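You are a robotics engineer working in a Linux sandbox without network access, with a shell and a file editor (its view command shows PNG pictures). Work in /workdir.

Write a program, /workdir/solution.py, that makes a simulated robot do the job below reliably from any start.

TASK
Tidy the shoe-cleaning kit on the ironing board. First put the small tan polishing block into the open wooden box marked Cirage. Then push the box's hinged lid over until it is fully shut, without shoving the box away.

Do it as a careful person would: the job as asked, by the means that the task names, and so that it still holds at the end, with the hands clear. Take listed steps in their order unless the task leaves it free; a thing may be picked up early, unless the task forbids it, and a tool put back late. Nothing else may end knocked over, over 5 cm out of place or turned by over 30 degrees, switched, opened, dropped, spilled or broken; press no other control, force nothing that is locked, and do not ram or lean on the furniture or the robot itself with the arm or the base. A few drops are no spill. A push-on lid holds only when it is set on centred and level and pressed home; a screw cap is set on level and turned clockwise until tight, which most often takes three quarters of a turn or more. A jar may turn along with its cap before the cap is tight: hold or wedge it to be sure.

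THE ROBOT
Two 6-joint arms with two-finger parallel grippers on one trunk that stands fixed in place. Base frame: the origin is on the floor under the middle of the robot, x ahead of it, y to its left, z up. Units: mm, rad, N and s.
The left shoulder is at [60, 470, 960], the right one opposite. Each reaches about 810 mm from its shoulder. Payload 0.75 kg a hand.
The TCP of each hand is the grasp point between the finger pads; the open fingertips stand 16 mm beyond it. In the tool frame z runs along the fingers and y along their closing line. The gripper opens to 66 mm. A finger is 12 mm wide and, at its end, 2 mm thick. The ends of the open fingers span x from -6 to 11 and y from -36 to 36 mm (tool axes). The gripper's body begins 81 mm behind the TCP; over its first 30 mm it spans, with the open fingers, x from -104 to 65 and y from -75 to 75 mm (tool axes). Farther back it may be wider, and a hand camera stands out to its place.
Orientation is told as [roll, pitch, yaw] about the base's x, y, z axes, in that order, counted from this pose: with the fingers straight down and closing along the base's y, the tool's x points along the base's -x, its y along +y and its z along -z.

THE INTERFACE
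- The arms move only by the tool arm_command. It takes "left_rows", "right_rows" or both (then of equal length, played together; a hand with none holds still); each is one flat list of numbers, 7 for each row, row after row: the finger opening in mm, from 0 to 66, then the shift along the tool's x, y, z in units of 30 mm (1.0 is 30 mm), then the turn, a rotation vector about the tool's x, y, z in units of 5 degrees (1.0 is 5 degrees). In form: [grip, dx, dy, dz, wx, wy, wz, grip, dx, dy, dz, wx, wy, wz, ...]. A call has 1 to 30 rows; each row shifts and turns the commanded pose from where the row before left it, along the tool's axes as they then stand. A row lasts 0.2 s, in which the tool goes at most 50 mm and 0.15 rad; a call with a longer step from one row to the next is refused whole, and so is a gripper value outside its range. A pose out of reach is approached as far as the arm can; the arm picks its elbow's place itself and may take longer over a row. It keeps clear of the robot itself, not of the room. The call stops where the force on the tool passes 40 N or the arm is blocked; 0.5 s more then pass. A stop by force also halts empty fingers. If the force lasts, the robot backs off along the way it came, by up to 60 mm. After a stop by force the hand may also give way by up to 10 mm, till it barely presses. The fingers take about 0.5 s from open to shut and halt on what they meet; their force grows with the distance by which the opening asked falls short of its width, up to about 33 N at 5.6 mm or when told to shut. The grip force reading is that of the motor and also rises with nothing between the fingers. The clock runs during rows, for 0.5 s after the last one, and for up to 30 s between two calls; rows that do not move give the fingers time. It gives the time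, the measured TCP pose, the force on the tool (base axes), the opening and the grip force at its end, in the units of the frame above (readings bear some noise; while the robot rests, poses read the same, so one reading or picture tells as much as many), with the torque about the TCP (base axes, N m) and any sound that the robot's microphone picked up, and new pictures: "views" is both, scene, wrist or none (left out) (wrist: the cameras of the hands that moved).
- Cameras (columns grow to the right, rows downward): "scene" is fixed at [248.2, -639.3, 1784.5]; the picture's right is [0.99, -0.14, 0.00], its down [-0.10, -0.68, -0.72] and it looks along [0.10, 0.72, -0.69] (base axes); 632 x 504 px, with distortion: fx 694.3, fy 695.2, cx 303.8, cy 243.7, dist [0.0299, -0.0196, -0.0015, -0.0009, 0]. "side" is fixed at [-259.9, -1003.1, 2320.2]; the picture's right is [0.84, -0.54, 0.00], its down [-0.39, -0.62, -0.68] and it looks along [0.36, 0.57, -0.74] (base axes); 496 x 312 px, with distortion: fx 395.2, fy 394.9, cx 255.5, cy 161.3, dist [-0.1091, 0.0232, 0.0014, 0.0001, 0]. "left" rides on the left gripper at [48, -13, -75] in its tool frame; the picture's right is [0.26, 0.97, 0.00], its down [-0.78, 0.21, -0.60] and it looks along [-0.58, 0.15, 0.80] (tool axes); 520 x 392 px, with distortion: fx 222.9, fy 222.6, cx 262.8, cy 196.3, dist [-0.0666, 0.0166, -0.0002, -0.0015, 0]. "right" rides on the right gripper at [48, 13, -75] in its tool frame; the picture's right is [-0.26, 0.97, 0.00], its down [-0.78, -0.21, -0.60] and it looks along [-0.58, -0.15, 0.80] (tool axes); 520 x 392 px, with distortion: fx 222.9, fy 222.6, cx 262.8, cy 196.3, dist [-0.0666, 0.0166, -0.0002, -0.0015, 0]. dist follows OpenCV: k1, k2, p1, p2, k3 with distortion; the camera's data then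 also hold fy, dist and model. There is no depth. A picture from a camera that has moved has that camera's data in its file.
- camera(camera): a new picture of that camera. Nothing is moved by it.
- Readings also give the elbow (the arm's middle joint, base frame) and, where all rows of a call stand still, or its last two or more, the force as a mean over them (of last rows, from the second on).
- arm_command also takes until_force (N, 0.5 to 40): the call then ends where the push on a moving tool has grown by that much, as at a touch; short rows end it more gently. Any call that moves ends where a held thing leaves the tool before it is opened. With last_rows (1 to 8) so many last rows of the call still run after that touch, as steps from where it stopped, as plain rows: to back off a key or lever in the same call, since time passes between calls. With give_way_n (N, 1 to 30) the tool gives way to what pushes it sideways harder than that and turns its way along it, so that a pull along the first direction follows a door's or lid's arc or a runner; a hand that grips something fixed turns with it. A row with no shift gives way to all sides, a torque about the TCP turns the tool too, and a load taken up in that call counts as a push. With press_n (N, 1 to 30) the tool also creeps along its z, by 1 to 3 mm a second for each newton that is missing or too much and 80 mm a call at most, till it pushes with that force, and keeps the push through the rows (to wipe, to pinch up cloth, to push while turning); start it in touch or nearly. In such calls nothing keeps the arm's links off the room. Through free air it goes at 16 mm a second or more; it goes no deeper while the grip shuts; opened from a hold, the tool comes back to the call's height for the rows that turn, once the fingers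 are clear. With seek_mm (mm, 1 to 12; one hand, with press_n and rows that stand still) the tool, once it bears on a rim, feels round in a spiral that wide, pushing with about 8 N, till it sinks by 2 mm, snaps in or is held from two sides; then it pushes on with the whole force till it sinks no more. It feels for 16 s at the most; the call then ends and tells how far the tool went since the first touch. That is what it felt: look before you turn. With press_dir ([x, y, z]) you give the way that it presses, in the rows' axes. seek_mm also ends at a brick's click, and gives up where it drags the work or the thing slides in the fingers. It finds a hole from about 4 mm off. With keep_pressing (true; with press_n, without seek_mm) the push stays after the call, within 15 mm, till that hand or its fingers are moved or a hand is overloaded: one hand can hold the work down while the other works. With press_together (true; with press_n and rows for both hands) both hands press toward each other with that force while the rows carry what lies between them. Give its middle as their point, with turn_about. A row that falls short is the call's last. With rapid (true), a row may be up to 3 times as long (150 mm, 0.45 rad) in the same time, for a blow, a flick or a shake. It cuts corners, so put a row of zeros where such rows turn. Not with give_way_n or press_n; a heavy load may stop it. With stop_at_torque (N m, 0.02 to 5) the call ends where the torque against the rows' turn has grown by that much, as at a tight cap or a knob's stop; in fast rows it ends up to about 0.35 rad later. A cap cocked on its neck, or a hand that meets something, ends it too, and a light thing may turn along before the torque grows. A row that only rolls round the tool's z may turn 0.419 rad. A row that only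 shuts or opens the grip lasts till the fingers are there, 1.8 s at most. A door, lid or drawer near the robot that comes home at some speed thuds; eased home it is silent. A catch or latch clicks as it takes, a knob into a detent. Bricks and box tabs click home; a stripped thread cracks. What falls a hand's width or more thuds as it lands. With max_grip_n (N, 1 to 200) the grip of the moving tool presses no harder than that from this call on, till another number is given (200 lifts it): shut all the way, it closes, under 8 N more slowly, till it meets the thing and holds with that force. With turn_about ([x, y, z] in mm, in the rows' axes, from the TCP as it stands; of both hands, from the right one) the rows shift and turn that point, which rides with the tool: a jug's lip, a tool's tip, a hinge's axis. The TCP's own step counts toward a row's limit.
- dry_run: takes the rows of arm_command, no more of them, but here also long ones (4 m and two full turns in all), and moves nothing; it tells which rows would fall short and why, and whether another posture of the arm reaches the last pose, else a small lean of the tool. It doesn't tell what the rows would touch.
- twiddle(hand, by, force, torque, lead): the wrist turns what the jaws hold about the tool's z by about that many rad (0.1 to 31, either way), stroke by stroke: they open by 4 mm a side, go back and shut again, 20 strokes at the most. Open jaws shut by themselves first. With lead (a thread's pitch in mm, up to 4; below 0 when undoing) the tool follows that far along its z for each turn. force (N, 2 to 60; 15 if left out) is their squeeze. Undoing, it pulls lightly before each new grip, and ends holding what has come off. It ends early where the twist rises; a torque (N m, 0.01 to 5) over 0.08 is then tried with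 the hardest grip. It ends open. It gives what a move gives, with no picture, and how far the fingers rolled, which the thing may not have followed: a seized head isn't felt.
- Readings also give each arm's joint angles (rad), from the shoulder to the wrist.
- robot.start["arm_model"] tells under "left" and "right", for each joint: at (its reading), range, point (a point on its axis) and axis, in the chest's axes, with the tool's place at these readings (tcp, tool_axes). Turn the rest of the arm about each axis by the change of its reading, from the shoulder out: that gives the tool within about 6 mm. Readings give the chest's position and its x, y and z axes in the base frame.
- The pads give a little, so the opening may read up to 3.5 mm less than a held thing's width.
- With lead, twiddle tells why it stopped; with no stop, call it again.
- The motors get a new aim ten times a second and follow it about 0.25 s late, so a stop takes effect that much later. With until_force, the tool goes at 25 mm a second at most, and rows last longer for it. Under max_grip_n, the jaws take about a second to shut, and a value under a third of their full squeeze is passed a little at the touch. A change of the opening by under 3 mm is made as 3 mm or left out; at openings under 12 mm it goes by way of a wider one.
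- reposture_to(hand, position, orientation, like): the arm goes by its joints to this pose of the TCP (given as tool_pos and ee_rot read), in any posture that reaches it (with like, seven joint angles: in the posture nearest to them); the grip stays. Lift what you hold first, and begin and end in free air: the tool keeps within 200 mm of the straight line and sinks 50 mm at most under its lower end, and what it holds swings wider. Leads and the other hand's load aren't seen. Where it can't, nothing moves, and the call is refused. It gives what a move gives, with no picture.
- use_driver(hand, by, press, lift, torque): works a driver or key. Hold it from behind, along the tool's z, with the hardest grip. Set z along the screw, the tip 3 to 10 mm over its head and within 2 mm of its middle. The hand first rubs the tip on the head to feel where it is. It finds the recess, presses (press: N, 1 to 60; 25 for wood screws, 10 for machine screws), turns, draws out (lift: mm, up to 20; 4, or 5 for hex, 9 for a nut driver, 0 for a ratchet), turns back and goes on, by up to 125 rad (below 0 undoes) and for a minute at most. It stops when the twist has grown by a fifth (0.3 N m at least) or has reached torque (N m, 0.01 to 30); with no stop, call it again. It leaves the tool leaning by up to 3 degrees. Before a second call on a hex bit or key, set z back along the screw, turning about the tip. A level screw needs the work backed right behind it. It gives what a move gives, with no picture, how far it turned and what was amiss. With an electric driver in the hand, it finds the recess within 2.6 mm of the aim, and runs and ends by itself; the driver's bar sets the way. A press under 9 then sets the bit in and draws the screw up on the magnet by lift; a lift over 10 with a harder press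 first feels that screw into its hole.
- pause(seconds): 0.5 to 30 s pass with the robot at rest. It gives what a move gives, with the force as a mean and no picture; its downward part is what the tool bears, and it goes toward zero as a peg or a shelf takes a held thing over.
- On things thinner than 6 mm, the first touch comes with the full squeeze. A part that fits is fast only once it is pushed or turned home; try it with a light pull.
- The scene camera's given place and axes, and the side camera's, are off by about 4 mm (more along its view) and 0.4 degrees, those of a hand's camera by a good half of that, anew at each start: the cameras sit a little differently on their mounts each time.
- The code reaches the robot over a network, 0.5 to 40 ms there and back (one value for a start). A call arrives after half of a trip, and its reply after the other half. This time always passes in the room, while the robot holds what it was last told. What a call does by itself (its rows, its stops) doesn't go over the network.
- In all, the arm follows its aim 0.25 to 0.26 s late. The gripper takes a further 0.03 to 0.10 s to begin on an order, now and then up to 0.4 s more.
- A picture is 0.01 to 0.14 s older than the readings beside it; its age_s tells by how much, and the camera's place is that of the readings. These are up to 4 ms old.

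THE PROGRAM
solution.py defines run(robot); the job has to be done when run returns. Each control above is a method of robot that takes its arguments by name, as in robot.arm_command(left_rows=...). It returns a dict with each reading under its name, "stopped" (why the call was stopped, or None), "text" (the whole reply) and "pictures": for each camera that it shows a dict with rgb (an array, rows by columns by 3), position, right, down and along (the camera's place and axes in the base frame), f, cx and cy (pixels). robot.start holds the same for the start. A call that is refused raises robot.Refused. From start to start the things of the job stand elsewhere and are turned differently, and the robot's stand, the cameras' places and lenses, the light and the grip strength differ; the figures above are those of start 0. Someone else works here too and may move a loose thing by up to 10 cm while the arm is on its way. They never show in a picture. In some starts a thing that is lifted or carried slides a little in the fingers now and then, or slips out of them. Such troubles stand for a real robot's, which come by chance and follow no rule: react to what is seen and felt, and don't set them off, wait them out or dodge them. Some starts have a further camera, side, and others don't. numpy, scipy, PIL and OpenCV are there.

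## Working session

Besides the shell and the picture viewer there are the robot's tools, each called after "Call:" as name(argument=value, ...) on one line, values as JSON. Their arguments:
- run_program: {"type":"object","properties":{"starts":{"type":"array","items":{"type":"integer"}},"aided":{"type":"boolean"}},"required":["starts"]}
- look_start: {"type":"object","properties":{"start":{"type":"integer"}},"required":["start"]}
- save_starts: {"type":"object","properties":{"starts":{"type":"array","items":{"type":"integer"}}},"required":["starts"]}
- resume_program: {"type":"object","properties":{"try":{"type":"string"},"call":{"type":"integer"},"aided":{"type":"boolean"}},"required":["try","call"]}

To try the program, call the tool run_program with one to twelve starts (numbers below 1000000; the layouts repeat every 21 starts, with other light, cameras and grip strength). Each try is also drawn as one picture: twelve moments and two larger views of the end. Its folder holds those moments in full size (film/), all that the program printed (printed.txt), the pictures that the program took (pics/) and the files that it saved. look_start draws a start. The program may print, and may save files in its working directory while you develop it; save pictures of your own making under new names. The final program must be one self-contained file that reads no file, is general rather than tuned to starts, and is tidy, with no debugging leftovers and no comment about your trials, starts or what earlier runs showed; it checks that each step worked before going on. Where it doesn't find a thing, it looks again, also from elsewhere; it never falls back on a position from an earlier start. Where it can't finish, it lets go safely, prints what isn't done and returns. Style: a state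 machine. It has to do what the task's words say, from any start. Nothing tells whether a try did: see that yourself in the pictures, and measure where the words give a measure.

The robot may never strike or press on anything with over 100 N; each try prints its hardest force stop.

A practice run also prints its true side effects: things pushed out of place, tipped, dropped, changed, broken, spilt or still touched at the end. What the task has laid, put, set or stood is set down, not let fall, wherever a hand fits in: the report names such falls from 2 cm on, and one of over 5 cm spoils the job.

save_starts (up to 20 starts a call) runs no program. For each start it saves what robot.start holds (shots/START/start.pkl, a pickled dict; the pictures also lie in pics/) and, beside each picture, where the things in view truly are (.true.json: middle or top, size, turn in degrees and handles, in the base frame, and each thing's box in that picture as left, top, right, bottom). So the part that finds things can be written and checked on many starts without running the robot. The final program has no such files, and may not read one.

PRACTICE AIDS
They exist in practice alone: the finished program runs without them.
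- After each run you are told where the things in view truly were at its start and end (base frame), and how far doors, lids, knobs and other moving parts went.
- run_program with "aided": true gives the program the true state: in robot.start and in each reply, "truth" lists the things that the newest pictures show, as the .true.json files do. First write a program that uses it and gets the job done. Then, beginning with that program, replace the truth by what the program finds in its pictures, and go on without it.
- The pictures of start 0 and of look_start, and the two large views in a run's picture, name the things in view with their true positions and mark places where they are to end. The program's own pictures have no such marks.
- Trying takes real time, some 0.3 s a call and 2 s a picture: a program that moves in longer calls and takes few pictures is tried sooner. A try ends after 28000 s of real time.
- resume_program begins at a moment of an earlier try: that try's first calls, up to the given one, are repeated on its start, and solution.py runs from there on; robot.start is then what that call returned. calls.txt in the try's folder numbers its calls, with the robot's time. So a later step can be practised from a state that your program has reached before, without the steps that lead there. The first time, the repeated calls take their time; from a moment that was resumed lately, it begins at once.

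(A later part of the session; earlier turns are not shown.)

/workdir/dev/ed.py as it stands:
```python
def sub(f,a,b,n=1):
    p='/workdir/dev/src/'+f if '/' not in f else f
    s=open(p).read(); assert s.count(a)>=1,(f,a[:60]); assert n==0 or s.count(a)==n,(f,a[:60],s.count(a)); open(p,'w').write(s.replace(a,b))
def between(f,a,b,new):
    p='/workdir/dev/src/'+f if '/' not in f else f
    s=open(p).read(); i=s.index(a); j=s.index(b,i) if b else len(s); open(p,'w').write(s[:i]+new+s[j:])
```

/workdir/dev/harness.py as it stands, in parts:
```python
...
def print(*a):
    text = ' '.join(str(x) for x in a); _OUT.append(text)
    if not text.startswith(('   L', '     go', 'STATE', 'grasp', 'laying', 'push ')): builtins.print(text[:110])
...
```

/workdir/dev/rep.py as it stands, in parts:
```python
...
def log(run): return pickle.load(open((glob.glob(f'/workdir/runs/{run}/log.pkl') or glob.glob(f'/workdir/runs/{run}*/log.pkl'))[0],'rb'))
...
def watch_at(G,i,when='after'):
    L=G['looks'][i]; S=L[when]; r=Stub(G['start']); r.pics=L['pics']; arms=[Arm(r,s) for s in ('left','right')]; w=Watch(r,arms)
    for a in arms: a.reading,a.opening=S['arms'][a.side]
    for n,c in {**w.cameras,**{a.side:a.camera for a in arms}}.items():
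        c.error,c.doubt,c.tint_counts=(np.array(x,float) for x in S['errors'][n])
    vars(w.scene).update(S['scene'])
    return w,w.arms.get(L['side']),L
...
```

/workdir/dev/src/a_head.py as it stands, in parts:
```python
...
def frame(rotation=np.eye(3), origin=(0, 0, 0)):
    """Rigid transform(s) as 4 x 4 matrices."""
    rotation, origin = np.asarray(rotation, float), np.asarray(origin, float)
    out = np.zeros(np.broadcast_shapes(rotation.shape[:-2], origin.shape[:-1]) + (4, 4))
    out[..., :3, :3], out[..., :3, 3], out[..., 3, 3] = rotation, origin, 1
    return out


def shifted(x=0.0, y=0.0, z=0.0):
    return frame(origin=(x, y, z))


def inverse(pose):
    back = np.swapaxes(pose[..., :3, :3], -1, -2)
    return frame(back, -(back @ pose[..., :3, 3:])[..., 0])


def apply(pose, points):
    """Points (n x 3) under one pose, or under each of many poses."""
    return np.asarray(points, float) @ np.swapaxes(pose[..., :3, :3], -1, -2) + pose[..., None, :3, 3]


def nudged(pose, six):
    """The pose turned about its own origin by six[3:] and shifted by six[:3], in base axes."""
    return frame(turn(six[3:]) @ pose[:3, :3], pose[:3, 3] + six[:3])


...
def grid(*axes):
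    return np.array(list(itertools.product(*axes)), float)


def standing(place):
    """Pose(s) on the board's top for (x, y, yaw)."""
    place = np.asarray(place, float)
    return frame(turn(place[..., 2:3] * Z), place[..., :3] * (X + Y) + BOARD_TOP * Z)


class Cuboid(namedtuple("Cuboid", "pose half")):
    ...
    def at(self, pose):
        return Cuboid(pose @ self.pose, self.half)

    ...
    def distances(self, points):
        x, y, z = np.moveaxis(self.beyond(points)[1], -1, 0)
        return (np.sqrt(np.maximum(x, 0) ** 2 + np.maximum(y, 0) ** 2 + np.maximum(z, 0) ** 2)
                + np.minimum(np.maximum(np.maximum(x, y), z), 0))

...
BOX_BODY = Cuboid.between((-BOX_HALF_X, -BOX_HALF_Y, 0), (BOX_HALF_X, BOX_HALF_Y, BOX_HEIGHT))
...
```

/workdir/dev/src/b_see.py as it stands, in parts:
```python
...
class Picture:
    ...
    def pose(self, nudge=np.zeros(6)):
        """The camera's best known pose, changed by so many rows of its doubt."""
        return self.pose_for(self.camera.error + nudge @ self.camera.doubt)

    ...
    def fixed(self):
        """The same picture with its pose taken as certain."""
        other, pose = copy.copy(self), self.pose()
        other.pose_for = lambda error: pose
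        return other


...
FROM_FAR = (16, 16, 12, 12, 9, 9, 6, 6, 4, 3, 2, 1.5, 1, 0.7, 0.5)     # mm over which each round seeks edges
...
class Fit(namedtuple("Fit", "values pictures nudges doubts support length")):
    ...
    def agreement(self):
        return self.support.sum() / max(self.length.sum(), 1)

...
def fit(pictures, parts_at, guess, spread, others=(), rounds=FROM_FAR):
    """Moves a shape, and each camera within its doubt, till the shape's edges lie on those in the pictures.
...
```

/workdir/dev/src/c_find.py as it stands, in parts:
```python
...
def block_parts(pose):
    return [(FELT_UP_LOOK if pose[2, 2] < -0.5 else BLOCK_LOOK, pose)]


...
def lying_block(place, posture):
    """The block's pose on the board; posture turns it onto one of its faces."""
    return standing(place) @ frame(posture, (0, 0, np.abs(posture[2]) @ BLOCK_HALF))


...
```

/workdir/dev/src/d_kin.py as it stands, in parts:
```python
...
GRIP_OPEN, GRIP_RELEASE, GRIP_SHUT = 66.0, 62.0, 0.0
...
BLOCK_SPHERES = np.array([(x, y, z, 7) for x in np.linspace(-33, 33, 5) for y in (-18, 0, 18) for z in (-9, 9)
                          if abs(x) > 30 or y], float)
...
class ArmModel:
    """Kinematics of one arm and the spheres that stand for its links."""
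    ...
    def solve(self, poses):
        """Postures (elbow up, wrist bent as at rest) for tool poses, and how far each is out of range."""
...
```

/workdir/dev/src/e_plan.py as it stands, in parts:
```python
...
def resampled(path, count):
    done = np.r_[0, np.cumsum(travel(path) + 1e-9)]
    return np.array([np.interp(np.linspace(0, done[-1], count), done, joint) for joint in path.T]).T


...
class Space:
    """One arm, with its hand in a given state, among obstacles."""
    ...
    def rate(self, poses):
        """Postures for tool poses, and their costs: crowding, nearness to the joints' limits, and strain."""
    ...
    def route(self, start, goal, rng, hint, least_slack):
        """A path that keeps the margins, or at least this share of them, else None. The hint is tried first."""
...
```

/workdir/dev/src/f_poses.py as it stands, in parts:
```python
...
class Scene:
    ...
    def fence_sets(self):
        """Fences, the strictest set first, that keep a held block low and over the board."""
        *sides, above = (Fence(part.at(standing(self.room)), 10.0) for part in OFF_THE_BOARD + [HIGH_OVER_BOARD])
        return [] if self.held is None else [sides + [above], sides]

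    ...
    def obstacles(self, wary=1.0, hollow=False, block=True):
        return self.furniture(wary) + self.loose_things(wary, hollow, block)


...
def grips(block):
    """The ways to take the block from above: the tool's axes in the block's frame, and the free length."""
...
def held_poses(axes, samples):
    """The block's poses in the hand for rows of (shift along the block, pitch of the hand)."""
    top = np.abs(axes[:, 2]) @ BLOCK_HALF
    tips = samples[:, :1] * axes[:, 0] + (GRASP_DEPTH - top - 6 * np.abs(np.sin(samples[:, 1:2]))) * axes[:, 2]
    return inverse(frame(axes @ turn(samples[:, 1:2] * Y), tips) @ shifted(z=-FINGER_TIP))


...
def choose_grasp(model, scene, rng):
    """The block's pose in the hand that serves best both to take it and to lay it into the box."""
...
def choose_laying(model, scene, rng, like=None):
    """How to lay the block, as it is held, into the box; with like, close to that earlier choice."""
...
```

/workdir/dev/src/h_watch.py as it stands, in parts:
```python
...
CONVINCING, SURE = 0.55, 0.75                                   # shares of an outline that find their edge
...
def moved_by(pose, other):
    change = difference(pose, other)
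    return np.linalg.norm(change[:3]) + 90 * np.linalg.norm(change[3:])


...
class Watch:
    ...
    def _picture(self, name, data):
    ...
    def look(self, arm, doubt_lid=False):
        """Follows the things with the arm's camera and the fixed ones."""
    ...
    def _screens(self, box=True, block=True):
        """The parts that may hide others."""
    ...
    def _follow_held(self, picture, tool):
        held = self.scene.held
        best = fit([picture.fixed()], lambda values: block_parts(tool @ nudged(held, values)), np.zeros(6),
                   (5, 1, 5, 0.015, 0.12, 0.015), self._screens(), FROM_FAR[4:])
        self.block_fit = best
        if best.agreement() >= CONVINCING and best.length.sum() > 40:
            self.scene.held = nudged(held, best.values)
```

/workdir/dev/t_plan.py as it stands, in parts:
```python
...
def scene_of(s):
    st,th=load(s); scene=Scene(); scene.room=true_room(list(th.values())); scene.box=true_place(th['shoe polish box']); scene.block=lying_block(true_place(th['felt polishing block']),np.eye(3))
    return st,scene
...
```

View /workdir/dev/o.png

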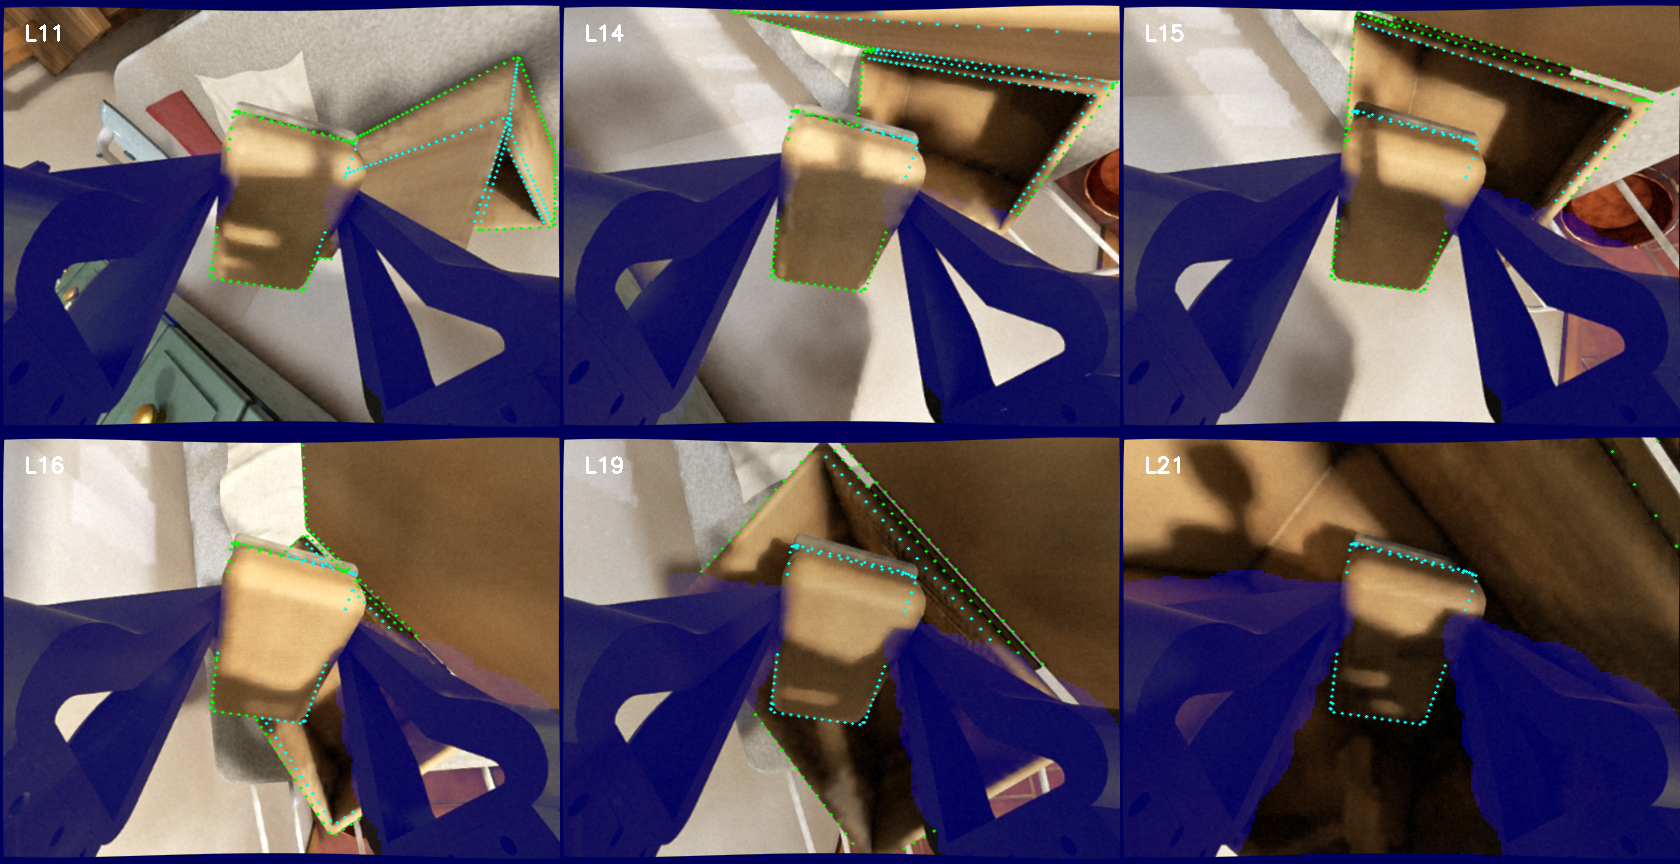

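```bash
cd /workdir/dev; cat > t_held.py <<'E'
from rep import *
import os
def step(w,arm,pic,held,anchor,mode):
    tool=arm.pose(); base=held
    spread={'cur':(5,1,5,.015,.12,.015),'stiff':(5,1,5,.015,.03,.015),'anch':(5,1,5,.015,.06,.015),'none':(5,1,5,.01,.005,.01)}[mode]
    if mode=='anch': base=frame(anchor[:3,:3],held[:3,3])
    b=fit([pic.fixed()],lambda v:block_parts(tool@nudged(base,v)),np.zeros(6),spread,w._screens(),FROM_FAR[4:])
    return nudged(base,b.values) if b.agreement()>=CONVINCING and b.length.sum()>40 else held
modes=['cur','stiff','anch','none']; R={m:[] for m in modes}; names=[]
for p in sorted(glob.glob('/workdir/runs/'+sys.argv[1])):
    if not os.path.exists(p+'/log.pkl'): continue
    G=log(os.path.basename(p)); H=None
    for i,L in enumerate(G['looks']):
        if L['before']['scene']['held'] is None or L['after']['scene']['held'] is None: H=None; continue
        w,arm,L=watch_at(G,i); sc=w.scene
        if H is None: anchor=L['before']['scene']['held']; H={m:anchor for m in modes}
        if anchor[2,2]>0: continue
        pic=w._picture(arm.side,L['pics'][arm.side]); k=L['truth']['felt polishing block']; names.append((os.path.basename(p),i))
        for m in modes:
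            H[m]=step(w,arm,pic,H[m],anchor,m); K=arm.pose()@H[m]
            R[m].append((np.degrees(np.arccos(K[2,2]))-k['tilt'],K[2,3]-k['centre'][2]))
for m in modes:
    E=np.abs(R[m]); print(m,len(E),'tilt p50/90/99/max',np.percentile(E[:,0],[50,90,99,100]),'z',np.percentile(E[:,1],[50,90,99,100]),names[E[:,0].argmax()],names[E[:,1].argmax()])
E
export OMP_NUM_THREADS=1; (python t_held.py '00[789]*' > a.txt & python t_held.py '010*' > b.txt; wait); cat a.txt b.txt
```

```text
cur 261 tilt p50/90/99/max [ 1.1  4.  16.9 17.6] z [1.3 3.8 5.3 9. ] ('008_start104', 18) ('008_start104', 19)
stiff 261 tilt p50/90/99/max [1.  3.  7.3 8.1] z [1.2 3.3 5.2 6.3] ('008_start104', 18) ('007_start20', 18)
anch 261 tilt p50/90/99/max [0.9 2.3 8.  8.8] z [1.2 3.3 5.2 6.3] ('008_start104', 18) ('007_start20', 18)
none 261 tilt p50/90/99/max [0.6 2.3 6.8 7.5] z [1.4 3.4 5.2 6.5] ('008_start104', 18) ('007_start20', 18)
cur 141 tilt p50/90/99/max [ 1.4  3.2 12.2 12.4] z [1.2 4.8 8.6 9. ] ('010_start125', 21) ('010_start125', 20)
stiff 141 tilt p50/90/99/max [1.3 2.8 4.2 4.4] z [1.3 4.3 5.5 6.3] ('010_start125', 21) ('010_start120', 10)
anch 141 tilt p50/90/99/max [0.9 2.7 4.4 4.6] z [1.3 4.3 5.6 6.3] ('010_start125', 21) ('010_start120', 10)
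none 141 tilt p50/90/99/max [0.7 1.8 2.8 2.8] z [1.2 4.  5.5 6.1] ('010_start116', 10) ('010_start120', 10)
```

```bash
cd /workdir/dev; python - <<'E'
from ed import *
between('h_watch.py','    def _follow_held(',None,'''    def _follow_held(self, picture, tool):
        """Follows the block as it slides between the fingers."""
        held = self.scene.held
        best = fit([picture.fixed()], lambda shift: block_parts(tool @ shifted(*shift) @ held), np.zeros(3), (5, 1, 5),
                   self._screens(), FROM_FAR[4:])
        self.block_fit = best
        if best.agreement() >= CONVINCING and best.length.sum() > 30:
            self.scene.held = shifted(*best.values) @ held
''')
E
cat > t_boxmove.py <<'E'
from rep import *
import os
rng=np.random.default_rng(int(sys.argv[1])); runs=[os.path.basename(p) for p in sorted(glob.glob('/workdir/runs/010_*')+glob.glob('/workdir/runs/008_*'))]
bad=0;n=0;ts=[]
for r in runs:
    G=log(r)
    for i in rng.choice(np.arange(1,len(G['looks'])-3),3,replace=False):
        good=G['looks'][i]['after']['scene']
        w,arm,L=watch_at(G,i,'before'); sc=w.scene
        a=rng.uniform(0,7); sc.box=sc.box+np.r_[rng.uniform(25,100)*np.array([np.cos(a),np.sin(a)]),rng.uniform(-.3,.3)]
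        if len(sys.argv)>2: w.cameras.pop('side')
        t=time.time(); w.look(arm); ts.append(time.time()-t); e=moved_by(standing(sc.box),standing(good['box'])); n+=1
        d=moved_by(arm.pose(),arm.model.tool(arm.reading+L['after']['errors'][arm.side][0]))
        if e>8 or d>8 or not w.sees_box or abs(sc.lid-good['lid'])>.1: bad+=1; print(r,i,'err %.0f hand %.0f lid %.0f/%.0f'%(e,d,np.degrees(sc.lid),np.degrees(good['lid'])),w.sees_box,w.box_fit.support,w.box_fit.length,flush=True)
print(bad,'of',n,'time',np.mean(ts))
E
export OMP_NUM_THREADS=1; (python t_boxmove.py 1 > a.txt & python t_boxmove.py 2 noside > b.txt; wait); cat a.txt b.txt
```

```text
010_start112 33 err 4 hand 8 lid 112/0 True [73.6 73.3 50.5] [104.1 111.  115.5]
010_start121 18 err 46 hand 0 lid 101/100 True [ 0.  35.9 12.7] [ 0.  49.5 17.7]
2 of 72 time 2.519706063800388
010_start114 14 err 12 hand 0 lid 101/101 True [ 0.  26.6] [ 0.  29.6]
010_start117 2 err 9 hand 5 lid 98/100 True [144.7 174.1] [188.6 226.2]
010_start121 10 err 10 hand 1 lid 103/100 True [  0.  135.3] [  0.  151.9]
010_start123 10 err 13 hand 6 lid 95/100 True [56.3 52.8] [72.7 59. ]
010_start125 2 err 10 hand 5 lid 100/100 True [120.8  96. ] [129.3 102.9]
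5 of 72 time 1.8686587280697293
```

```bash
cd /workdir/dev; cat > t_drop.py <<'E'
from t_plan import *
def pick_cost(m,scene):
    sp=Space(m,scene.obstacles(block=False),GRIP_OPEN); S=grid(np.linspace(-.45,.45,5),np.linspace(-.6,.6,9))
    return min(sp.rate(scene.block@inverse(held_poses(a,S*(l,1))))[1].min() for a,l in grips(scene.block))
cases=[]
for s in eval(sys.argv[1]):
    st,scene=scene_of(s); res=[]
    for side in ('left','right'):
        m=ArmModel(st,side); m.side=side
        if np.linalg.norm(scene.box[:2]-m.shoulder[:2])<800: res.append((m,choose_grasp(m,scene,rng)))
    m,g=min(res,key=lambda r:r[1].cost)
    qg=m.solve((shifted(z=25)@scene.block@inverse(g.held))[None])[0][0]
    scene.held=g.held; scene.block=None
    L=choose_laying(m,scene,rng)
    for f in scene.fence_sets()+[[]]:
        r=Space(m,scene.obstacles(2)+f,49,g.held).route(qg,L.high,rng,None,.85 if f else .55)
        if r is not None: break
    out=''; scene.held=None
    for K in m.tool(resampled(r,20))@g.held:
        place=np.r_[K[:2,3]+rng.normal(0,8,2),np.arctan2(K[1,0],K[0,0])+rng.normal(0,.3)]; scene.block=lying_block(place,np.eye(3))
        gap=(BOX_BODY.at(standing(scene.box)).distances(apply(scene.block,BLOCK_SPHERES[:,:3]))-7).min()
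        if gap<0: out+=' B' if BOX_BODY.at(standing(scene.box)).distances(scene.block[None,:3,3])[0]<0 else ' r'; continue
        c=min(pick_cost(mm,scene) for mm,_ in res); out+=' .' if c<100 else ' X%.0f'%gap
        cases.append((s,m.side,place,gap,c))
    print(s,out,flush=True)
pickle.dump(cases,open('drop%s.pkl'%sys.argv[2],'wb'))
E
export OMP_NUM_THREADS=1; (python t_drop.py 'range(0,21,2)' 0 > c.txt & python t_drop.py 'range(1,21,2)' 1 > d.txt; wait); cat c.txt d.txt | sort -n
```

```text
0  . . . . . . . . . . . X21 . . r B B B B B
1  . . . . . . . . . . . . r r r r B B B B
2  . . . . . . . . . . . . . X7 r B B B B B
3  . . . . . . . . . . r r r B B B B B B B
4  . . . . . . . . . r r r B B B B B B B B
5  . . . . . . . . . . . . . . r B B B B B
6  . . . . . X101 X98 X101 . . X71 X75 X70 X40 X46 X35 r B B B
7  . . . . . . . . . . . . . . . r B B B B
8  . . . . . . . . . . r r r B B B B B B B
9  . . . . . . . . . . X99 X97 X93 X74 X50 X34 X7 r B B
10  . . . . . . . . . . . . r r r B B B B B
11  . . . . . . . . . . . . . r r B B B B B
12  . . . . . . . . . . . . r r r r B B B B
13  . . . . . . . . . . . . . . r r B B B B
14  . . . . . . . . . . r r r r r B B B B B
15  . . . . . . . X9 r B B B B B B B B B B B
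16  . . . . . . . . . . . . X89 X79 X64 . X4 r B B
17  . . . . . . . . . . . r r r B B B B B B
18  . . . . . . . . . . . . . . . . r B B B
19  . . . . . . . . . . . . . . r r B B B B
20  . . . . . . . . . . . r B B B B B B B B
```

```bash
cd /workdir/dev; ls; ls src; wc -l src/*; cat build.py; cat harness.py
```

```text
a.txt
b.txt
base.py
brief.sh
build.py
c.txt
carve.npy
chk.py
chk2.py
col.py
col2.py
common.py
d.txt
dev.txt
drop0.pkl
drop1.pkl
e1.py
e2.py
e3.py
e4.py
ed.py
el0.txt
el1.txt
fake.py
fk.py
fr.npy
h0.png
h10.png
h14.png
h19.png
h3.png
h9.png
harness.py
in4.pkl
lib.py
log.pkl
m0.png
m1.png
m2.py
m_act.png
m_side.png
mont.py
nudges.pkl
o.png
ortho.py
ov.py
ov2.py
ov3.py
r0.pkl
r1.pkl
rep.py
src
src_v1
src_v2
src_v3
t_blk.py
t_box.py
t_boxmove.py
t_cab.py
t_carve.py
t_carve2.py
t_clear.py
t_drop.py
t_edge.py
t_elb.py
t_err.py
t_felt.py
t_fence.py
t_find.py
t_fr.py
t_g.py
t_geo.py
t_hand.py
t_held.py
t_in.py
t_in2.py
t_in3.py
t_in4.py
t_kin.py
t_lag.py
t_lag2.py
t_lag3.py
t_lag4.py
t_lay.py
t_mkroutes.py
t_mv.py
t_plan.py
t_post.py
t_push.py
t_push2.py
t_q.py
t_rim.py
t_route.py
t_routes.py
t_routes2.py
t_slip.py
t_sph.py
t_stop.py
t_sum.py
t_tr.py
t_wall.py
t_wall2.py
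t_white.py
t_zoom.py
truth.py
a_head.py
b_see.py
c_find.py
d_kin.py
e_plan.py
f_poses.py
g_arm.py
h_watch.py
i_job.py
  164 src/a_head.py
  269 src/b_see.py
  173 src/c_find.py
  127 src/d_kin.py
  212 src/e_plan.py
  296 src/f_poses.py
   89 src/g_arm.py
  132 src/h_watch.py
  334 src/i_job.py
 1796 total
import glob,sys
def source(files=None):
    return ''.join(open(f).read() for f in sorted(glob.glob('/workdir/dev/src/*.py')) if files is None or f.split('/')[-1][0] in files)
if __name__=='__main__':
    s=source()
    if 'dev' in sys.argv: s+=open('/workdir/dev/harness.py').read()
    compile(s,'solution.py','exec')
    open('/workdir/solution.py','w').write(s)


# ======== development harness (not part of the final program)
import pickle, time as _time
np.set_printoptions(precision=1, suppress=True, linewidth=200)
_LOG = []; _S = dict(state='', truth={}, pics={}, t=0, F=None, calls=0, sounds=[])
import builtins
_OUT = []
def print(*a):
    text = ' '.join(str(x) for x in a); _OUT.append(text)
    if not text.startswith(('   L', '     go', 'STATE', 'grasp', 'laying', 'push ')): builtins.print(text[:110])
class _Spy:
    def __init__(s, robot):
        s.r = robot; s.start = robot.start; s.Refused = robot.Refused; s._note(robot.start)
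    def _note(s, d):
        for t in d.get('truth') or []: _S['truth'][t['name']] = t
        _S['pics'].update(d.get('pictures') or {})
        if 't' in d: _S['t'] = d['t']
        _S['calls'] += 1
    def camera(s, **kw):
        d = s.r.camera(**kw); s._note(d); return d
    def arm_command(s, **kw):
        d = s.r.arm_command(**kw); s._note(d); side = [k for k in kw if k.endswith('_rows')][0][:-5]
        _S['F'] = np.array(d[side + '_force'])
        _S.setdefault('moves', []).append((kw, {k: v for k, v in d.items() if k not in ('pictures', 'truth')}))
        if d.get('heard'): print('   !! call', _S['calls'] - 1, 'heard', d.get('heard'))
        return d
def _wrap(a, p=2 * np.pi): return (a + p / 2) % p - p / 2
def _report(w, arm, before):
    sc = w.scene; tr = _S['truth']; out = f"   L{len(_LOG)} c{_S['calls'] - 1} t{_S['t']:.0f}"
    f = lambda x: '/'.join(f'{s:.0f}:{l:.0f}' for s, l in zip(x.support, x.length))
    if getattr(w, 'box_fit', None): out += f' box[{f(w.box_fit)}] lid {np.degrees(sc.lid):.0f}'
    if getattr(w, 'block_fit', None): out += f' blk[{f(w.block_fit)}]'
    b, k, l = (tr.get(n) for n in ('shoe polish box', 'felt polishing block', 'shoe polish box lid'))
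    if b and sc.box is not None:
        tb = np.array([b['centre'][0], b['centre'][1], rad(b['yaw'])])
        out += f" eB {np.r_[sc.box[:2] - tb[:2], np.degrees(_wrap(sc.box[2] - tb[2]))]}" + (f" tl {l['now']:.0f}" if l else '')
        est = sc.block if sc.held is None else arm.pose() @ sc.held
        if k and est is not None:
            out += f" eK {apply(inverse(standing(sc.box)), [est[:3, 3]])[0] - apply(inverse(standing(tb)), [k['centre']])[0]} tilt {np.degrees(np.arccos(np.clip(est[2, 2], -1, 1))):.0f}/{k.get('tilt')}"
    if sc.held is not None: out += f" held {sc.held[:3, 3]} w {arm.opening}"
    if arm: out += f" d {moved_by(arm.pose(), arm.model.tool(arm.reading + before['errors'][arm.side][0])):.1f} F {np.linalg.norm(_S['F']) if _S['F'] is not None else 0:.0f}"
    print(out)
    _LOG.append(dict(before=before, after=_snap(w), side=arm and arm.side, pics=dict(_S['pics']), truth=dict(tr), call=_S['calls'] - 1, state=_S['state']))
    _S['pics'] = {}; w.box_fit = w.block_fit = None
def _snap(w):
    cams = {**w.cameras, **{s: a.camera for s, a in w.arms.items()}}
    return dict(scene={k: v for k, v in vars(w.scene).items() if k != 'idle'}, errors={n: (c.error.copy(), c.doubt.copy(), c.tint_counts.astype(np.float32)) for n, c in cams.items()},
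                arms={s: (a.reading.copy(), a.opening) for s, a in w.arms.items()})
def _spy_on(name):
    inner = getattr(Watch, name)
    def outer(w, *a, **kw):
        before = _snap(w); r = inner(w, *a, **kw); _report(w, a[0] if a else None, before); return r
    setattr(Watch, name, outer)
_spy_on('look'); _spy_on('first_look')
_seek = Watch.seek_block
def _spy_seek(w):
    _seek(w); b = getattr(w, 'block_fit', None); sc = w.scene
    print('     go seek: stowed', sc.stowed, 'block', sc.block is not None and (sc.block[:3, 3], sc.block[2, :3]), b and (b.support, b.length))
Watch.seek_block = _spy_seek
_inside = Watch.check_inside
def _spy_inside(w):
    _inside(w); print('     go inside %.2f' % block_shows_in_box(w.pictures[0], w.scene.box, w.scene.lid))
Watch.check_inside = _spy_inside
_follow = Arm.follow
def _spy_follow(arm, path, *a, **kw):
    n = _S['calls']
    try: return _follow(arm, path, *a, **kw)
    finally: print(f"     go {arm.steps(path)[0].sum():.0f} mm, {_S['calls'] - n} calls, short {arm.distance(path[-1]):.1f}")
Arm.follow = _spy_follow
_run = run
def run(robot):
    t0 = _time.process_time()
    try: _run(_Spy(robot))
    finally:
        print('cpu %.0f s, sim %.0f s, looks %d' % (_time.process_time() - t0, _S['t'], len(_LOG)))
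        open('dev.txt', 'w').write('\n'.join(_OUT) + '\n')
        pickle.dump(dict(start={k: v for k, v in robot.start.items()}, looks=_LOG, moves=_S.get('moves')), open('log.pkl', 'wb'))
```

```bash
cd /workdir/dev; cat src/a_head.py src/b_see.py
```

```text
"""Put the polishing block into the Cirage box, then push the box's lid shut.

Known shapes (box, block, board, wall cabinet) are fitted to the pictures, the arm's paths are
optimised against them, and the hand camera tells where the hand truly is. Units: mm, rad.
"""
import copy
import itertools
from collections import Counter, namedtuple

import cv2
import numpy as np
from scipy.optimize import minimize
from scipy.spatial import cKDTree
from scipy.spatial.transform import Rotation

rad = np.radians

# ---------------------------------------------------------------------------- geometry

X, Y, Z = np.eye(3)


def turn(vector):
    vector = np.asarray(vector, float)
    return Rotation.from_rotvec(vector.reshape(-1, 3)).as_matrix().reshape(vector.shape + (3,))


def turn_vector(matrix):
    return Rotation.from_matrix(matrix).as_rotvec()


def unit(vector):
    vector = np.asarray(vector, float)
    return vector / np.maximum(np.linalg.norm(vector, axis=-1, keepdims=True), 1e-9)


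def frame(rotation=np.eye(3), origin=(0, 0, 0)):
    """Rigid transform(s) as 4 x 4 matrices."""
    rotation, origin = np.asarray(rotation, float), np.asarray(origin, float)
    out = np.zeros(np.broadcast_shapes(rotation.shape[:-2], origin.shape[:-1]) + (4, 4))
    out[..., :3, :3], out[..., :3, 3], out[..., 3, 3] = rotation, origin, 1
    return out


def shifted(x=0.0, y=0.0, z=0.0):
    return frame(origin=(x, y, z))


def inverse(pose):
    back = np.swapaxes(pose[..., :3, :3], -1, -2)
    return frame(back, -(back @ pose[..., :3, 3:])[..., 0])


def apply(pose, points):
    """Points (n x 3) under one pose, or under each of many poses."""
    return np.asarray(points, float) @ np.swapaxes(pose[..., :3, :3], -1, -2) + pose[..., None, :3, 3]


def nudged(pose, six):
    """The pose turned about its own origin by six[3:] and shifted by six[:3], in base axes."""
    return frame(turn(six[3:]) @ pose[:3, :3], pose[:3, 3] + six[:3])


def difference(pose, other):
    """The six numbers that nudge other onto pose."""
    return np.r_[pose[:3, 3] - other[:3, 3], turn_vector(pose[:3, :3] @ other[:3, :3].T)]


def grid(*axes):
    return np.array(list(itertools.product(*axes)), float)


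def standing(place):
    """Pose(s) on the board's top for (x, y, yaw)."""
    place = np.asarray(place, float)
    return frame(turn(place[..., 2:3] * Z), place[..., :3] * (X + Y) + BOARD_TOP * Z)


class Cuboid(namedtuple("Cuboid", "pose half")):
    @classmethod
    def between(cls, low, high):
        low, high = np.array(low, float), np.array(high, float)
        return cls(frame(origin=(low + high) / 2), (high - low) / 2)

    def at(self, pose):
        return Cuboid(pose @ self.pose, self.half)

    def grown(self, by):
        return Cuboid(self.pose, self.half + by)

    def beyond(self, points):
        """Points (n x m x 3) in the cuboid's axes, and how far they lie beyond its faces."""
        local = (points - self.pose[..., None, :3, 3]) @ self.pose[..., :3, :3]
        return local, np.abs(local) - self.half

    def distances(self, points):
        x, y, z = np.moveaxis(self.beyond(points)[1], -1, 0)
        return (np.sqrt(np.maximum(x, 0) ** 2 + np.maximum(y, 0) ** 2 + np.maximum(z, 0) ** 2)
                + np.minimum(np.maximum(np.maximum(x, y), z), 0))

    def ways_out(self, points):
        """The directions in which the points' distances grow fastest."""
        local, beyond = self.beyond(points)
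        nearest = beyond.max(axis=-1, keepdims=True)
        way = np.where(nearest > 0, np.maximum(beyond, 0), beyond == nearest) * np.sign(local)
        return unit(way) @ self.pose[:3, :3].T

    def corners(self):
        return apply(self.pose, grid(*[(-h, h) for h in self.half]))

    def edges(self):
        corners = self.corners()
        return [(corners[i], corners[i + bit]) for i in range(8) for bit in (1, 2, 4) if not i & bit]


# ---------------------------------------------------------------------------- the things' shapes

BOARD_TOP = 879.0

# Box frame: origin under its middle, x along the hinge, y toward the hinge.
BOX_HALF_X, BOX_HALF_Y, BOX_HEIGHT, BOX_WALL = 90.0, 60.0, 100.0, 6.0
BOX_BODY = Cuboid.between((-BOX_HALF_X, -BOX_HALF_Y, 0), (BOX_HALF_X, BOX_HALF_Y, BOX_HEIGHT))
BOX_INSIDE = Cuboid.between((BOX_WALL - BOX_HALF_X, BOX_WALL - BOX_HALF_Y, BOX_WALL),
                            (BOX_HALF_X - BOX_WALL, BOX_HALF_Y - BOX_WALL, BOX_HEIGHT))
BOX_WALLS = [Cuboid(shifted(side * (BOX_HALF_X - BOX_WALL / 2), 0, BOX_HEIGHT / 2),
                    np.array([BOX_WALL / 2, BOX_HALF_Y, BOX_HEIGHT / 2])) for side in (-1, 1)]
BOX_WALLS += [Cuboid(shifted(0, side * (BOX_HALF_Y - BOX_WALL / 2), BOX_HEIGHT / 2),
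                     np.array([BOX_HALF_X, BOX_WALL / 2, BOX_HEIGHT / 2])) for side in (-1, 1)]
BOX_FLOOR = Cuboid.between((-BOX_HALF_X, -BOX_HALF_Y, 0), (BOX_HALF_X, BOX_HALF_Y, BOX_WALL))

# Lid frame: origin on the hinge; the shut lid lies along -y with its outer face up.
LID_THICK, LID_OPEN = 7.0, rad(100)
LID_FALLS = rad(62)     # below this angle its weight takes it the rest of the way
LID = Cuboid.between((-92, -123, 1.5), (92, -1.5, LID_THICK))
LID_TAB = Cuboid.between((-16, -134, 3), (16, -123, LID_THICK))


def lid_frame(angle):
    """The lid's pose(s) in the box frame."""
    return frame(turn(np.multiply.outer(angle, (-1.0, 0, 0))), (0, BOX_HALF_Y + 1, BOX_HEIGHT))


# Block frame: origin at its middle, x along its length, the felt toward -z.
BLOCK_HALF = np.array([40.0, 25.0, 16.0])

# Room frame: origin on the board's top at the middle of its square end, x toward the wall.
BOARD = Cuboid.between((-190, -1100, -30), (190, 0, 0))
ANYWHERE_ON_BOARD = Cuboid.between((-190, -1100, 0), (190, 0, 240))      # where a box not yet found may be
OFF_THE_BOARD = [Cuboid.between((-900, -1400, -200), (-190, 900, 900)), Cuboid.between((190, -1400, -200), (900, 900, 900)),
                 Cuboid.between((-900, 0, -200), (900, 900, 900))]
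HIGH_OVER_BOARD = Cuboid.between((-900, -1400, 240), (900, 900, 900))
IRON_REST = Cuboid.between((-155, 0, -45), (155, 132, -8))
CABINET_FRONT, CABINET_LOW, CABINET_END = 84.0, 367.0, 147.0
KNOBS = grid([60], 54 - 180 * np.arange(5), [443, 593])
FURNITURE = [
    Cuboid.between((CABINET_FRONT - 4, -1400, CABINET_LOW - 7), (400, CABINET_END + 5, 900)),
    Cuboid.between((CABINET_FRONT - 42, -1400, 422), (400, 76, 900)),   # the drawers' knobs
    Cuboid.between((40, CABINET_END, 560), (400, 700, 1200)),           # the cupboard beside it
    Cuboid.between((300, -1400, -900), (600, 700, 1200)),               # the wall
    Cuboid.between((240, 320, 275), (400, 410, 365)),                   # the light switch
]

# Base frame: the table that carries the arms.
ROBOT_TABLE = Cuboid.between((-300, -640, 600), (190, 640, 840))


# ---------------------------------------------------------------------------- pictures


def ramp(value, zero, one):
    return np.clip((value - zero) / (one - zero), 0, 1)


class Camera:
    """What has been learned of one camera: its white, and six numbers that tell how far it is from its given pose.

    Each row of doubt is a change of these numbers that is still likely.
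    """

    TINTS = np.linspace(-0.3, 0.3, 61)

    def __init__(self, spread):
        self.error, self.doubt = np.zeros(6), np.diag(spread)
        self.tint_counts = np.zeros((61, 61))

    def add_doubt(self, spread):
        self.doubt = np.linalg.cholesky(self.doubt.T @ self.doubt + np.diag(spread) ** 2).T

    def white(self, light, red, yellow):
        """The commonest bright colour so far, which is that of the wall and the board."""
        bright = (light > min(4.95, np.percentile(light, 85))) & (light < 5.5)
        self.tint_counts += np.histogram2d(red[bright], yellow[bright], 61, [(-0.305, 0.305)] * 2)[0]
        plausible = np.exp(-0.5 * np.add.outer((self.TINTS - 0.05) ** 2, (self.TINTS - 0.08) ** 2) / 0.12 ** 2)
        likely = cv2.GaussianBlur(self.tint_counts, (0, 0), 1.5) * plausible
        peak = np.unravel_index(likely.argmax(), likely.shape)
        return np.clip(np.percentile(light, 92), 5.05, 5.4), *self.TINTS[list(peak)]


def given_pose(data):
    return frame(np.array([data["right"], data["down"], data["along"]]).T, data["position"])


class Picture:
    """A picture freed of lens distortion, split into colour layers, with the robot masked out.

    pose_for(error) gives the pose from which it was taken if the camera has that error.
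    """

    BORDER = 20

    def __init__(self, data, camera, pose_for, robot_spheres):
        self.camera, self.pose_for = camera, pose_for
        rgb = np.asarray(data["rgb"], np.float32)
        lens = np.array([[data["f"], 0, data["cx"]], [0, data.get("fy", data["f"]), data["cy"]], [0, 0, 1]])
        self.focal, self.centre = np.diag(lens)[:2], lens[:2, 2] + self.BORDER
        self.size = (rgb.shape[1] + 2 * self.BORDER, rgb.shape[0] + 2 * self.BORDER)
        ideal = lens.copy()
        ideal[:2, 2] = self.centre
        maps = cv2.initUndistortRectifyMap(lens, np.array(data.get("dist", np.zeros(5)), float), None, ideal,
                                           self.size, cv2.CV_32FC1)
        self.seen = cv2.remap(np.ones(rgb.shape[:2], np.float32), *maps, cv2.INTER_NEAREST)
        self.seen *= self._free_of(robot_spheres)
        self.layers = self._colour_layers(cv2.remap(rgb, *maps, cv2.INTER_LINEAR, None, cv2.BORDER_REPLICATE))

    def pose(self, nudge=np.zeros(6)):
        """The camera's best known pose, changed by so many rows of its doubt."""
        return self.pose_for(self.camera.error + nudge @ self.camera.doubt)

    def _free_of(self, spheres):
        pixels = np.dstack(np.meshgrid(np.arange(1, self.size[0], 3), np.arange(1, self.size[1], 3)))
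        rays = np.float32(unit(np.dstack([(pixels - self.centre) / self.focal, np.ones(pixels.shape[:2])])))
        offsets = apply(inverse(self.pose()), spheres[:, :3])
        tangents = np.sum(offsets ** 2, axis=1) - spheres[:, 3] ** 2
        outside = tangents > 100
        hit = np.any(rays @ offsets[outside].T.astype(np.float32) > np.sqrt(tangents[outside]), axis=-1)
        return cv2.resize(np.float32(~hit), self.size, interpolation=cv2.INTER_NEAREST)

    def _colour_layers(self, rgb):
        logs = np.log(cv2.GaussianBlur(rgb, (0, 0), 0.8) + 6)
        light, red, yellow = logs.mean(axis=2), logs[..., 0] - logs[..., 1], logs[..., 1] - logs[..., 2]
        white = self.camera.white(light[self.seen > 0], red[self.seen > 0], yellow[self.seen > 0])
        light, red, yellow = light - white[0], red - white[1], yellow - white[2]
        shade = np.clip(-light, 0, 1.5)
        tan = (ramp(yellow - 0.12 * shade, 0.04, 0.2) * ramp(yellow - 0.8 * red, -0.06, 0.04)
               * ramp(red, -0.1, -0.03) * ramp(light, -2.4, -1.9))
        green = ramp(red, -0.04, -0.16) * ramp(light, -2.2, -1.7)
        pale = ramp(light, -1.0, -0.4) * ramp(red, 0.45, 0.25) * (1 - green)
        return {name: np.float32(layer) for name, layer in
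                (("light", light), ("tan", tan), ("beige", ramp(tan, 0.05, 0.3)), ("green", green), ("pale", pale))}

    def project(self, points, pose):
        """Pixels of points; what lies behind the camera lands far outside the picture."""
        local = (points - pose[:3, 3]) @ pose[:3, :3]
        return local[..., :2] / np.maximum(local[..., 2:], 0.01) * self.focal + self.centre

    def read(self, layer, pixels):
        """A layer's values at pixels (n x m x 2), zero outside the picture."""
        pixels = np.float32(np.clip(pixels, -9, 9999))
        return np.vstack([cv2.remap(layer, part, None, cv2.INTER_LINEAR)
                          for part in np.array_split(pixels, 1 + len(pixels) // 30000)])

    def silhouette(self, parts, pose):
        """Where these (body, pose) pairs lie in the picture."""
        mask = np.zeros(self.size[::-1], np.uint8)
        for body, body_pose in parts:
            for hull in body.hulls:
                points = apply(body_pose, hull)
                points = points[(points - pose[:3, 3]) @ pose[:3, 2] > 5]
                if len(points) > 2:
                    corners = cv2.convexHull(np.int32(self.project(points, pose) * 4))
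                    cv2.fillConvexPoly(mask, corners, 1, shift=2)
        return mask

    def without(self, parts):
        """The same picture with these parts masked out as well."""
        other = copy.copy(self)
        other.seen = self.seen * (1 - cv2.dilate(self.silhouette(parts, self.pose()), np.ones((7, 7), np.uint8)))
        return other

    def fixed(self):
        """The same picture with its pose taken as certain."""
        other, pose = copy.copy(self), self.pose()
        other.pose_for = lambda error: pose
        return other


# ---------------------------------------------------------------------------- fitting shapes to pictures


def along(edges, step):
    """Points along edges, their ends left out, and the edges' directions at them."""
    points, directions = [], []
    for start, end in edges:
        count = max(1, round(np.linalg.norm(end - start) / step))
        points.append(start + (np.arange(count)[:, None] + 0.5) / count * (end - start))
        directions.append(np.tile(unit(end - start), (count, 1)))
    return np.vstack(points), np.vstack(directions)


class Body:
    """A rigid shape of one colour: its outer cuboids, what blocks the view, and the edges to look for."""

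    def __init__(self, colour, outer, step, solids=None, edges=None):
        self.colour, self.solids = colour, solids or outer
        self.hulls = [np.vstack([cuboid.corners(), along(cuboid.edges(), 4 * step)[0]]) for cuboid in outer]
        self.points, self.directions = along(edges or [edge for cuboid in outer for edge in cuboid.edges()], step)


def hidden(points, eye, parts):
    """Which points one of the (body, pose) pairs hides from the eye (one for all, or one for each)."""
    blocked = np.zeros(len(points), bool)
    for body, pose in parts:
        for solid in body.solids:
            back = inverse(pose @ solid.pose)
            start = apply(back, np.atleast_2d(eye))
            way = apply(back, points) - start
            way[np.abs(way) < 1e-6] = 1e-6
            near, far = (-(solid.half - 0.3) - start) / way, (solid.half - 0.3 - start) / way
            enter, leave = np.minimum(near, far).max(axis=1), np.maximum(near, far).min(axis=1)
            blocked |= (enter < leave) & (enter < 1) & (leave > 0)
    return blocked


def edge_points(parts):
    return np.vstack([apply(pose, body.points) for body, pose in parts])


def contours(picture, pose, parts, others):
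    """The parts' edge points that stand out against what is behind them.

    Gives their indices, the outward normals in the picture, and the layer in which each shows:
    its own colour, or only the light where a thing of the same colour is behind it.
    """
    points, eye = edge_points(parts), pose[:3, 3]
    directions = np.vstack([body.directions @ part_pose[:3, :3].T for body, part_pose in parts])
    layers = np.concatenate([[body.colour] * len(body.points) for body, _ in parts]).astype(object)
    pixels = picture.project(points, pose)
    sight = unit(points - eye)
    aside = unit(np.cross(directions, sight))
    left, right = (hidden(points + 3 * sight + side * aside, eye, parts + others) for side in (1, -1))
    outward = aside * np.where(left, -1, 1)[:, None]
    for colour in set(layers):
        alike = [part for part in parts + others if part[0].colour in (colour, "tan" if colour == "beige" else colour)]
        layers[(layers == colour) & hidden(points + 3 * (points + 2 * outward - eye), eye, alike)] = "light"
    tangents = unit(picture.project(points + directions, pose) - pixels)
    normals = tangents[:, ::-1] * (1, -1)
    normals *= np.sign(np.sum(normals * (picture.project(points + outward, pose) - pixels), axis=1, keepdims=True))
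    index = np.flatnonzero((left != right) & (picture.read(picture.seen, pixels[:, None])[:, 0] > 0.99))
    return index, normals[index], layers[index]


def match_edges(picture, pixels, normals, layers, blur):
    """How far along its normal each contour point finds an edge, and how surely."""
    reach = int(2.5 * blur) + 2
    steps = np.arange(-reach, reach + 1)
    across = pixels[:, None] + steps[:, None] * normals[:, None]
    tangents = normals[:, None, ::-1] * (1, -1)
    strength = np.zeros(across.shape[:2])
    for name in set(layers):
        profile = sum(picture.read(picture.layers[name], across + shift * tangents) for shift in (-1.5, 0, 1.5)) / 3
        slope = np.gradient(profile, axis=1)[layers == name]
        strength[layers == name] = (0.5 * np.tanh(np.abs(slope) / 0.2) ** 2 if name == "light"
                                    else (np.minimum(slope, 0) / 0.15) ** 2)
    votes = strength * (picture.read(picture.seen, across) > 0.99) * np.exp(-0.5 * (steps / blur) ** 2)
    total = votes.sum(axis=1)
    return votes @ steps / (total + 1e-6), total / (total + 0.3)


COLOUR_BLEED = 0.6      # pixels by which an outline may seem to lie too far in or out
FROM_FAR = (16, 16, 12, 12, 9, 9, 6, 6, 4, 3, 2, 1.5, 1, 0.7, 0.5)     # mm over which each round seeks edges
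FROM_NEAR = FROM_FAR[6:]


class Fit(namedtuple("Fit", "values pictures nudges doubts support length")):
    """A fitted shape, and for each picture: the camera's nudge and what is left of its doubt (both in rows of that
    doubt), how many edge points are in view (length) and how many of them found an edge (support).
    """

    def agreement(self):
        return self.support.sum() / max(self.length.sum(), 1)

    def least_agreement(self):
        """The agreement in the worst of the pictures that show enough of the shape."""
        return np.min((self.support + 6) / (self.length + 6))

    def score(self):
        return 2 * self.support.sum() - self.length.sum()

    def teach_cameras(self):
        for picture, nudge, doubt in zip(self.pictures, self.nudges, self.doubts):
            camera = picture.camera
            camera.error, camera.doubt = camera.error + nudge @ camera.doubt, doubt @ camera.doubt


def fit(pictures, parts_at, guess, spread, others=(), rounds=FROM_FAR):
    """Moves a shape, and each camera within its doubt, till the shape's edges lie on those in the pictures.

    parts_at(values) gives (body, pose) pairs; spread tells how far each value may leave the guess.
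    """
    count, others = len(guess), list(others)
    change = np.zeros(count + 7 * len(pictures))
    slots = count + np.arange(7 * len(pictures)).reshape(-1, 7)
    for reach in rounds:
        values = guess + change[:count] * spread
        parts = parts_at(values)
        points = edge_points(parts)
        varied = [edge_points(parts_at(values + 0.01 * step)) for step in np.diag(spread)]
        normal, right = np.eye(len(change)), -change
        support, length = np.zeros((2, len(pictures)))
        for number, (picture, slot) in enumerate(zip(pictures, slots)):
            nudge, bleed = change[slot[:6]], change[slot[6]] * COLOUR_BLEED
            pose = picture.pose(nudge)
            index, normals, layers = contours(picture, pose, parts, others)
            if len(index) < 3:
                continue
            distance = np.median(np.linalg.norm(points[index] - pose[:3, 3], axis=1))
            blur = np.clip(reach * picture.focal[0] / distance, 1.2, 20)
            pixels, outline = picture.project(points[index], pose), layers != "light"
            offsets, trust = match_edges(picture, pixels + bleed * outline[:, None] * normals, normals, layers, blur)
            gaps = np.linalg.norm(np.diff(pixels, axis=0), axis=1)
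            weight = np.minimum(np.minimum(np.r_[gaps, 4], np.r_[4, gaps]), 4) / 4
            moved = [picture.project(other[index], pose) for other in varied]
            moved += [picture.project(points[index], picture.pose(nudge + step)) for step in 0.01 * np.eye(6)]
            jacobian = np.zeros((len(change), len(index)))
            jacobian[np.r_[:count, slot]] = np.vstack([
                np.sum((np.array(moved) - pixels) * normals, axis=-1) / 0.01, outline * COLOUR_BLEED])
            weighted = jacobian * trust * weight / (1.5 * blur) ** 2
            normal, right = normal + weighted @ jacobian.T, right + weighted @ offsets
            support[number], length[number] = trust[outline] @ weight[outline], weight[outline].sum()
        change = change + np.linalg.solve(normal, right)
    covariance = np.linalg.inv(normal)
    doubts = [np.linalg.cholesky(covariance[np.ix_(slot, slot)]).T for slot in slots[:, :6]]
    return Fit(guess + change[:count] * spread, pictures, change[slots[:, :6]], doubts, support, length)
```

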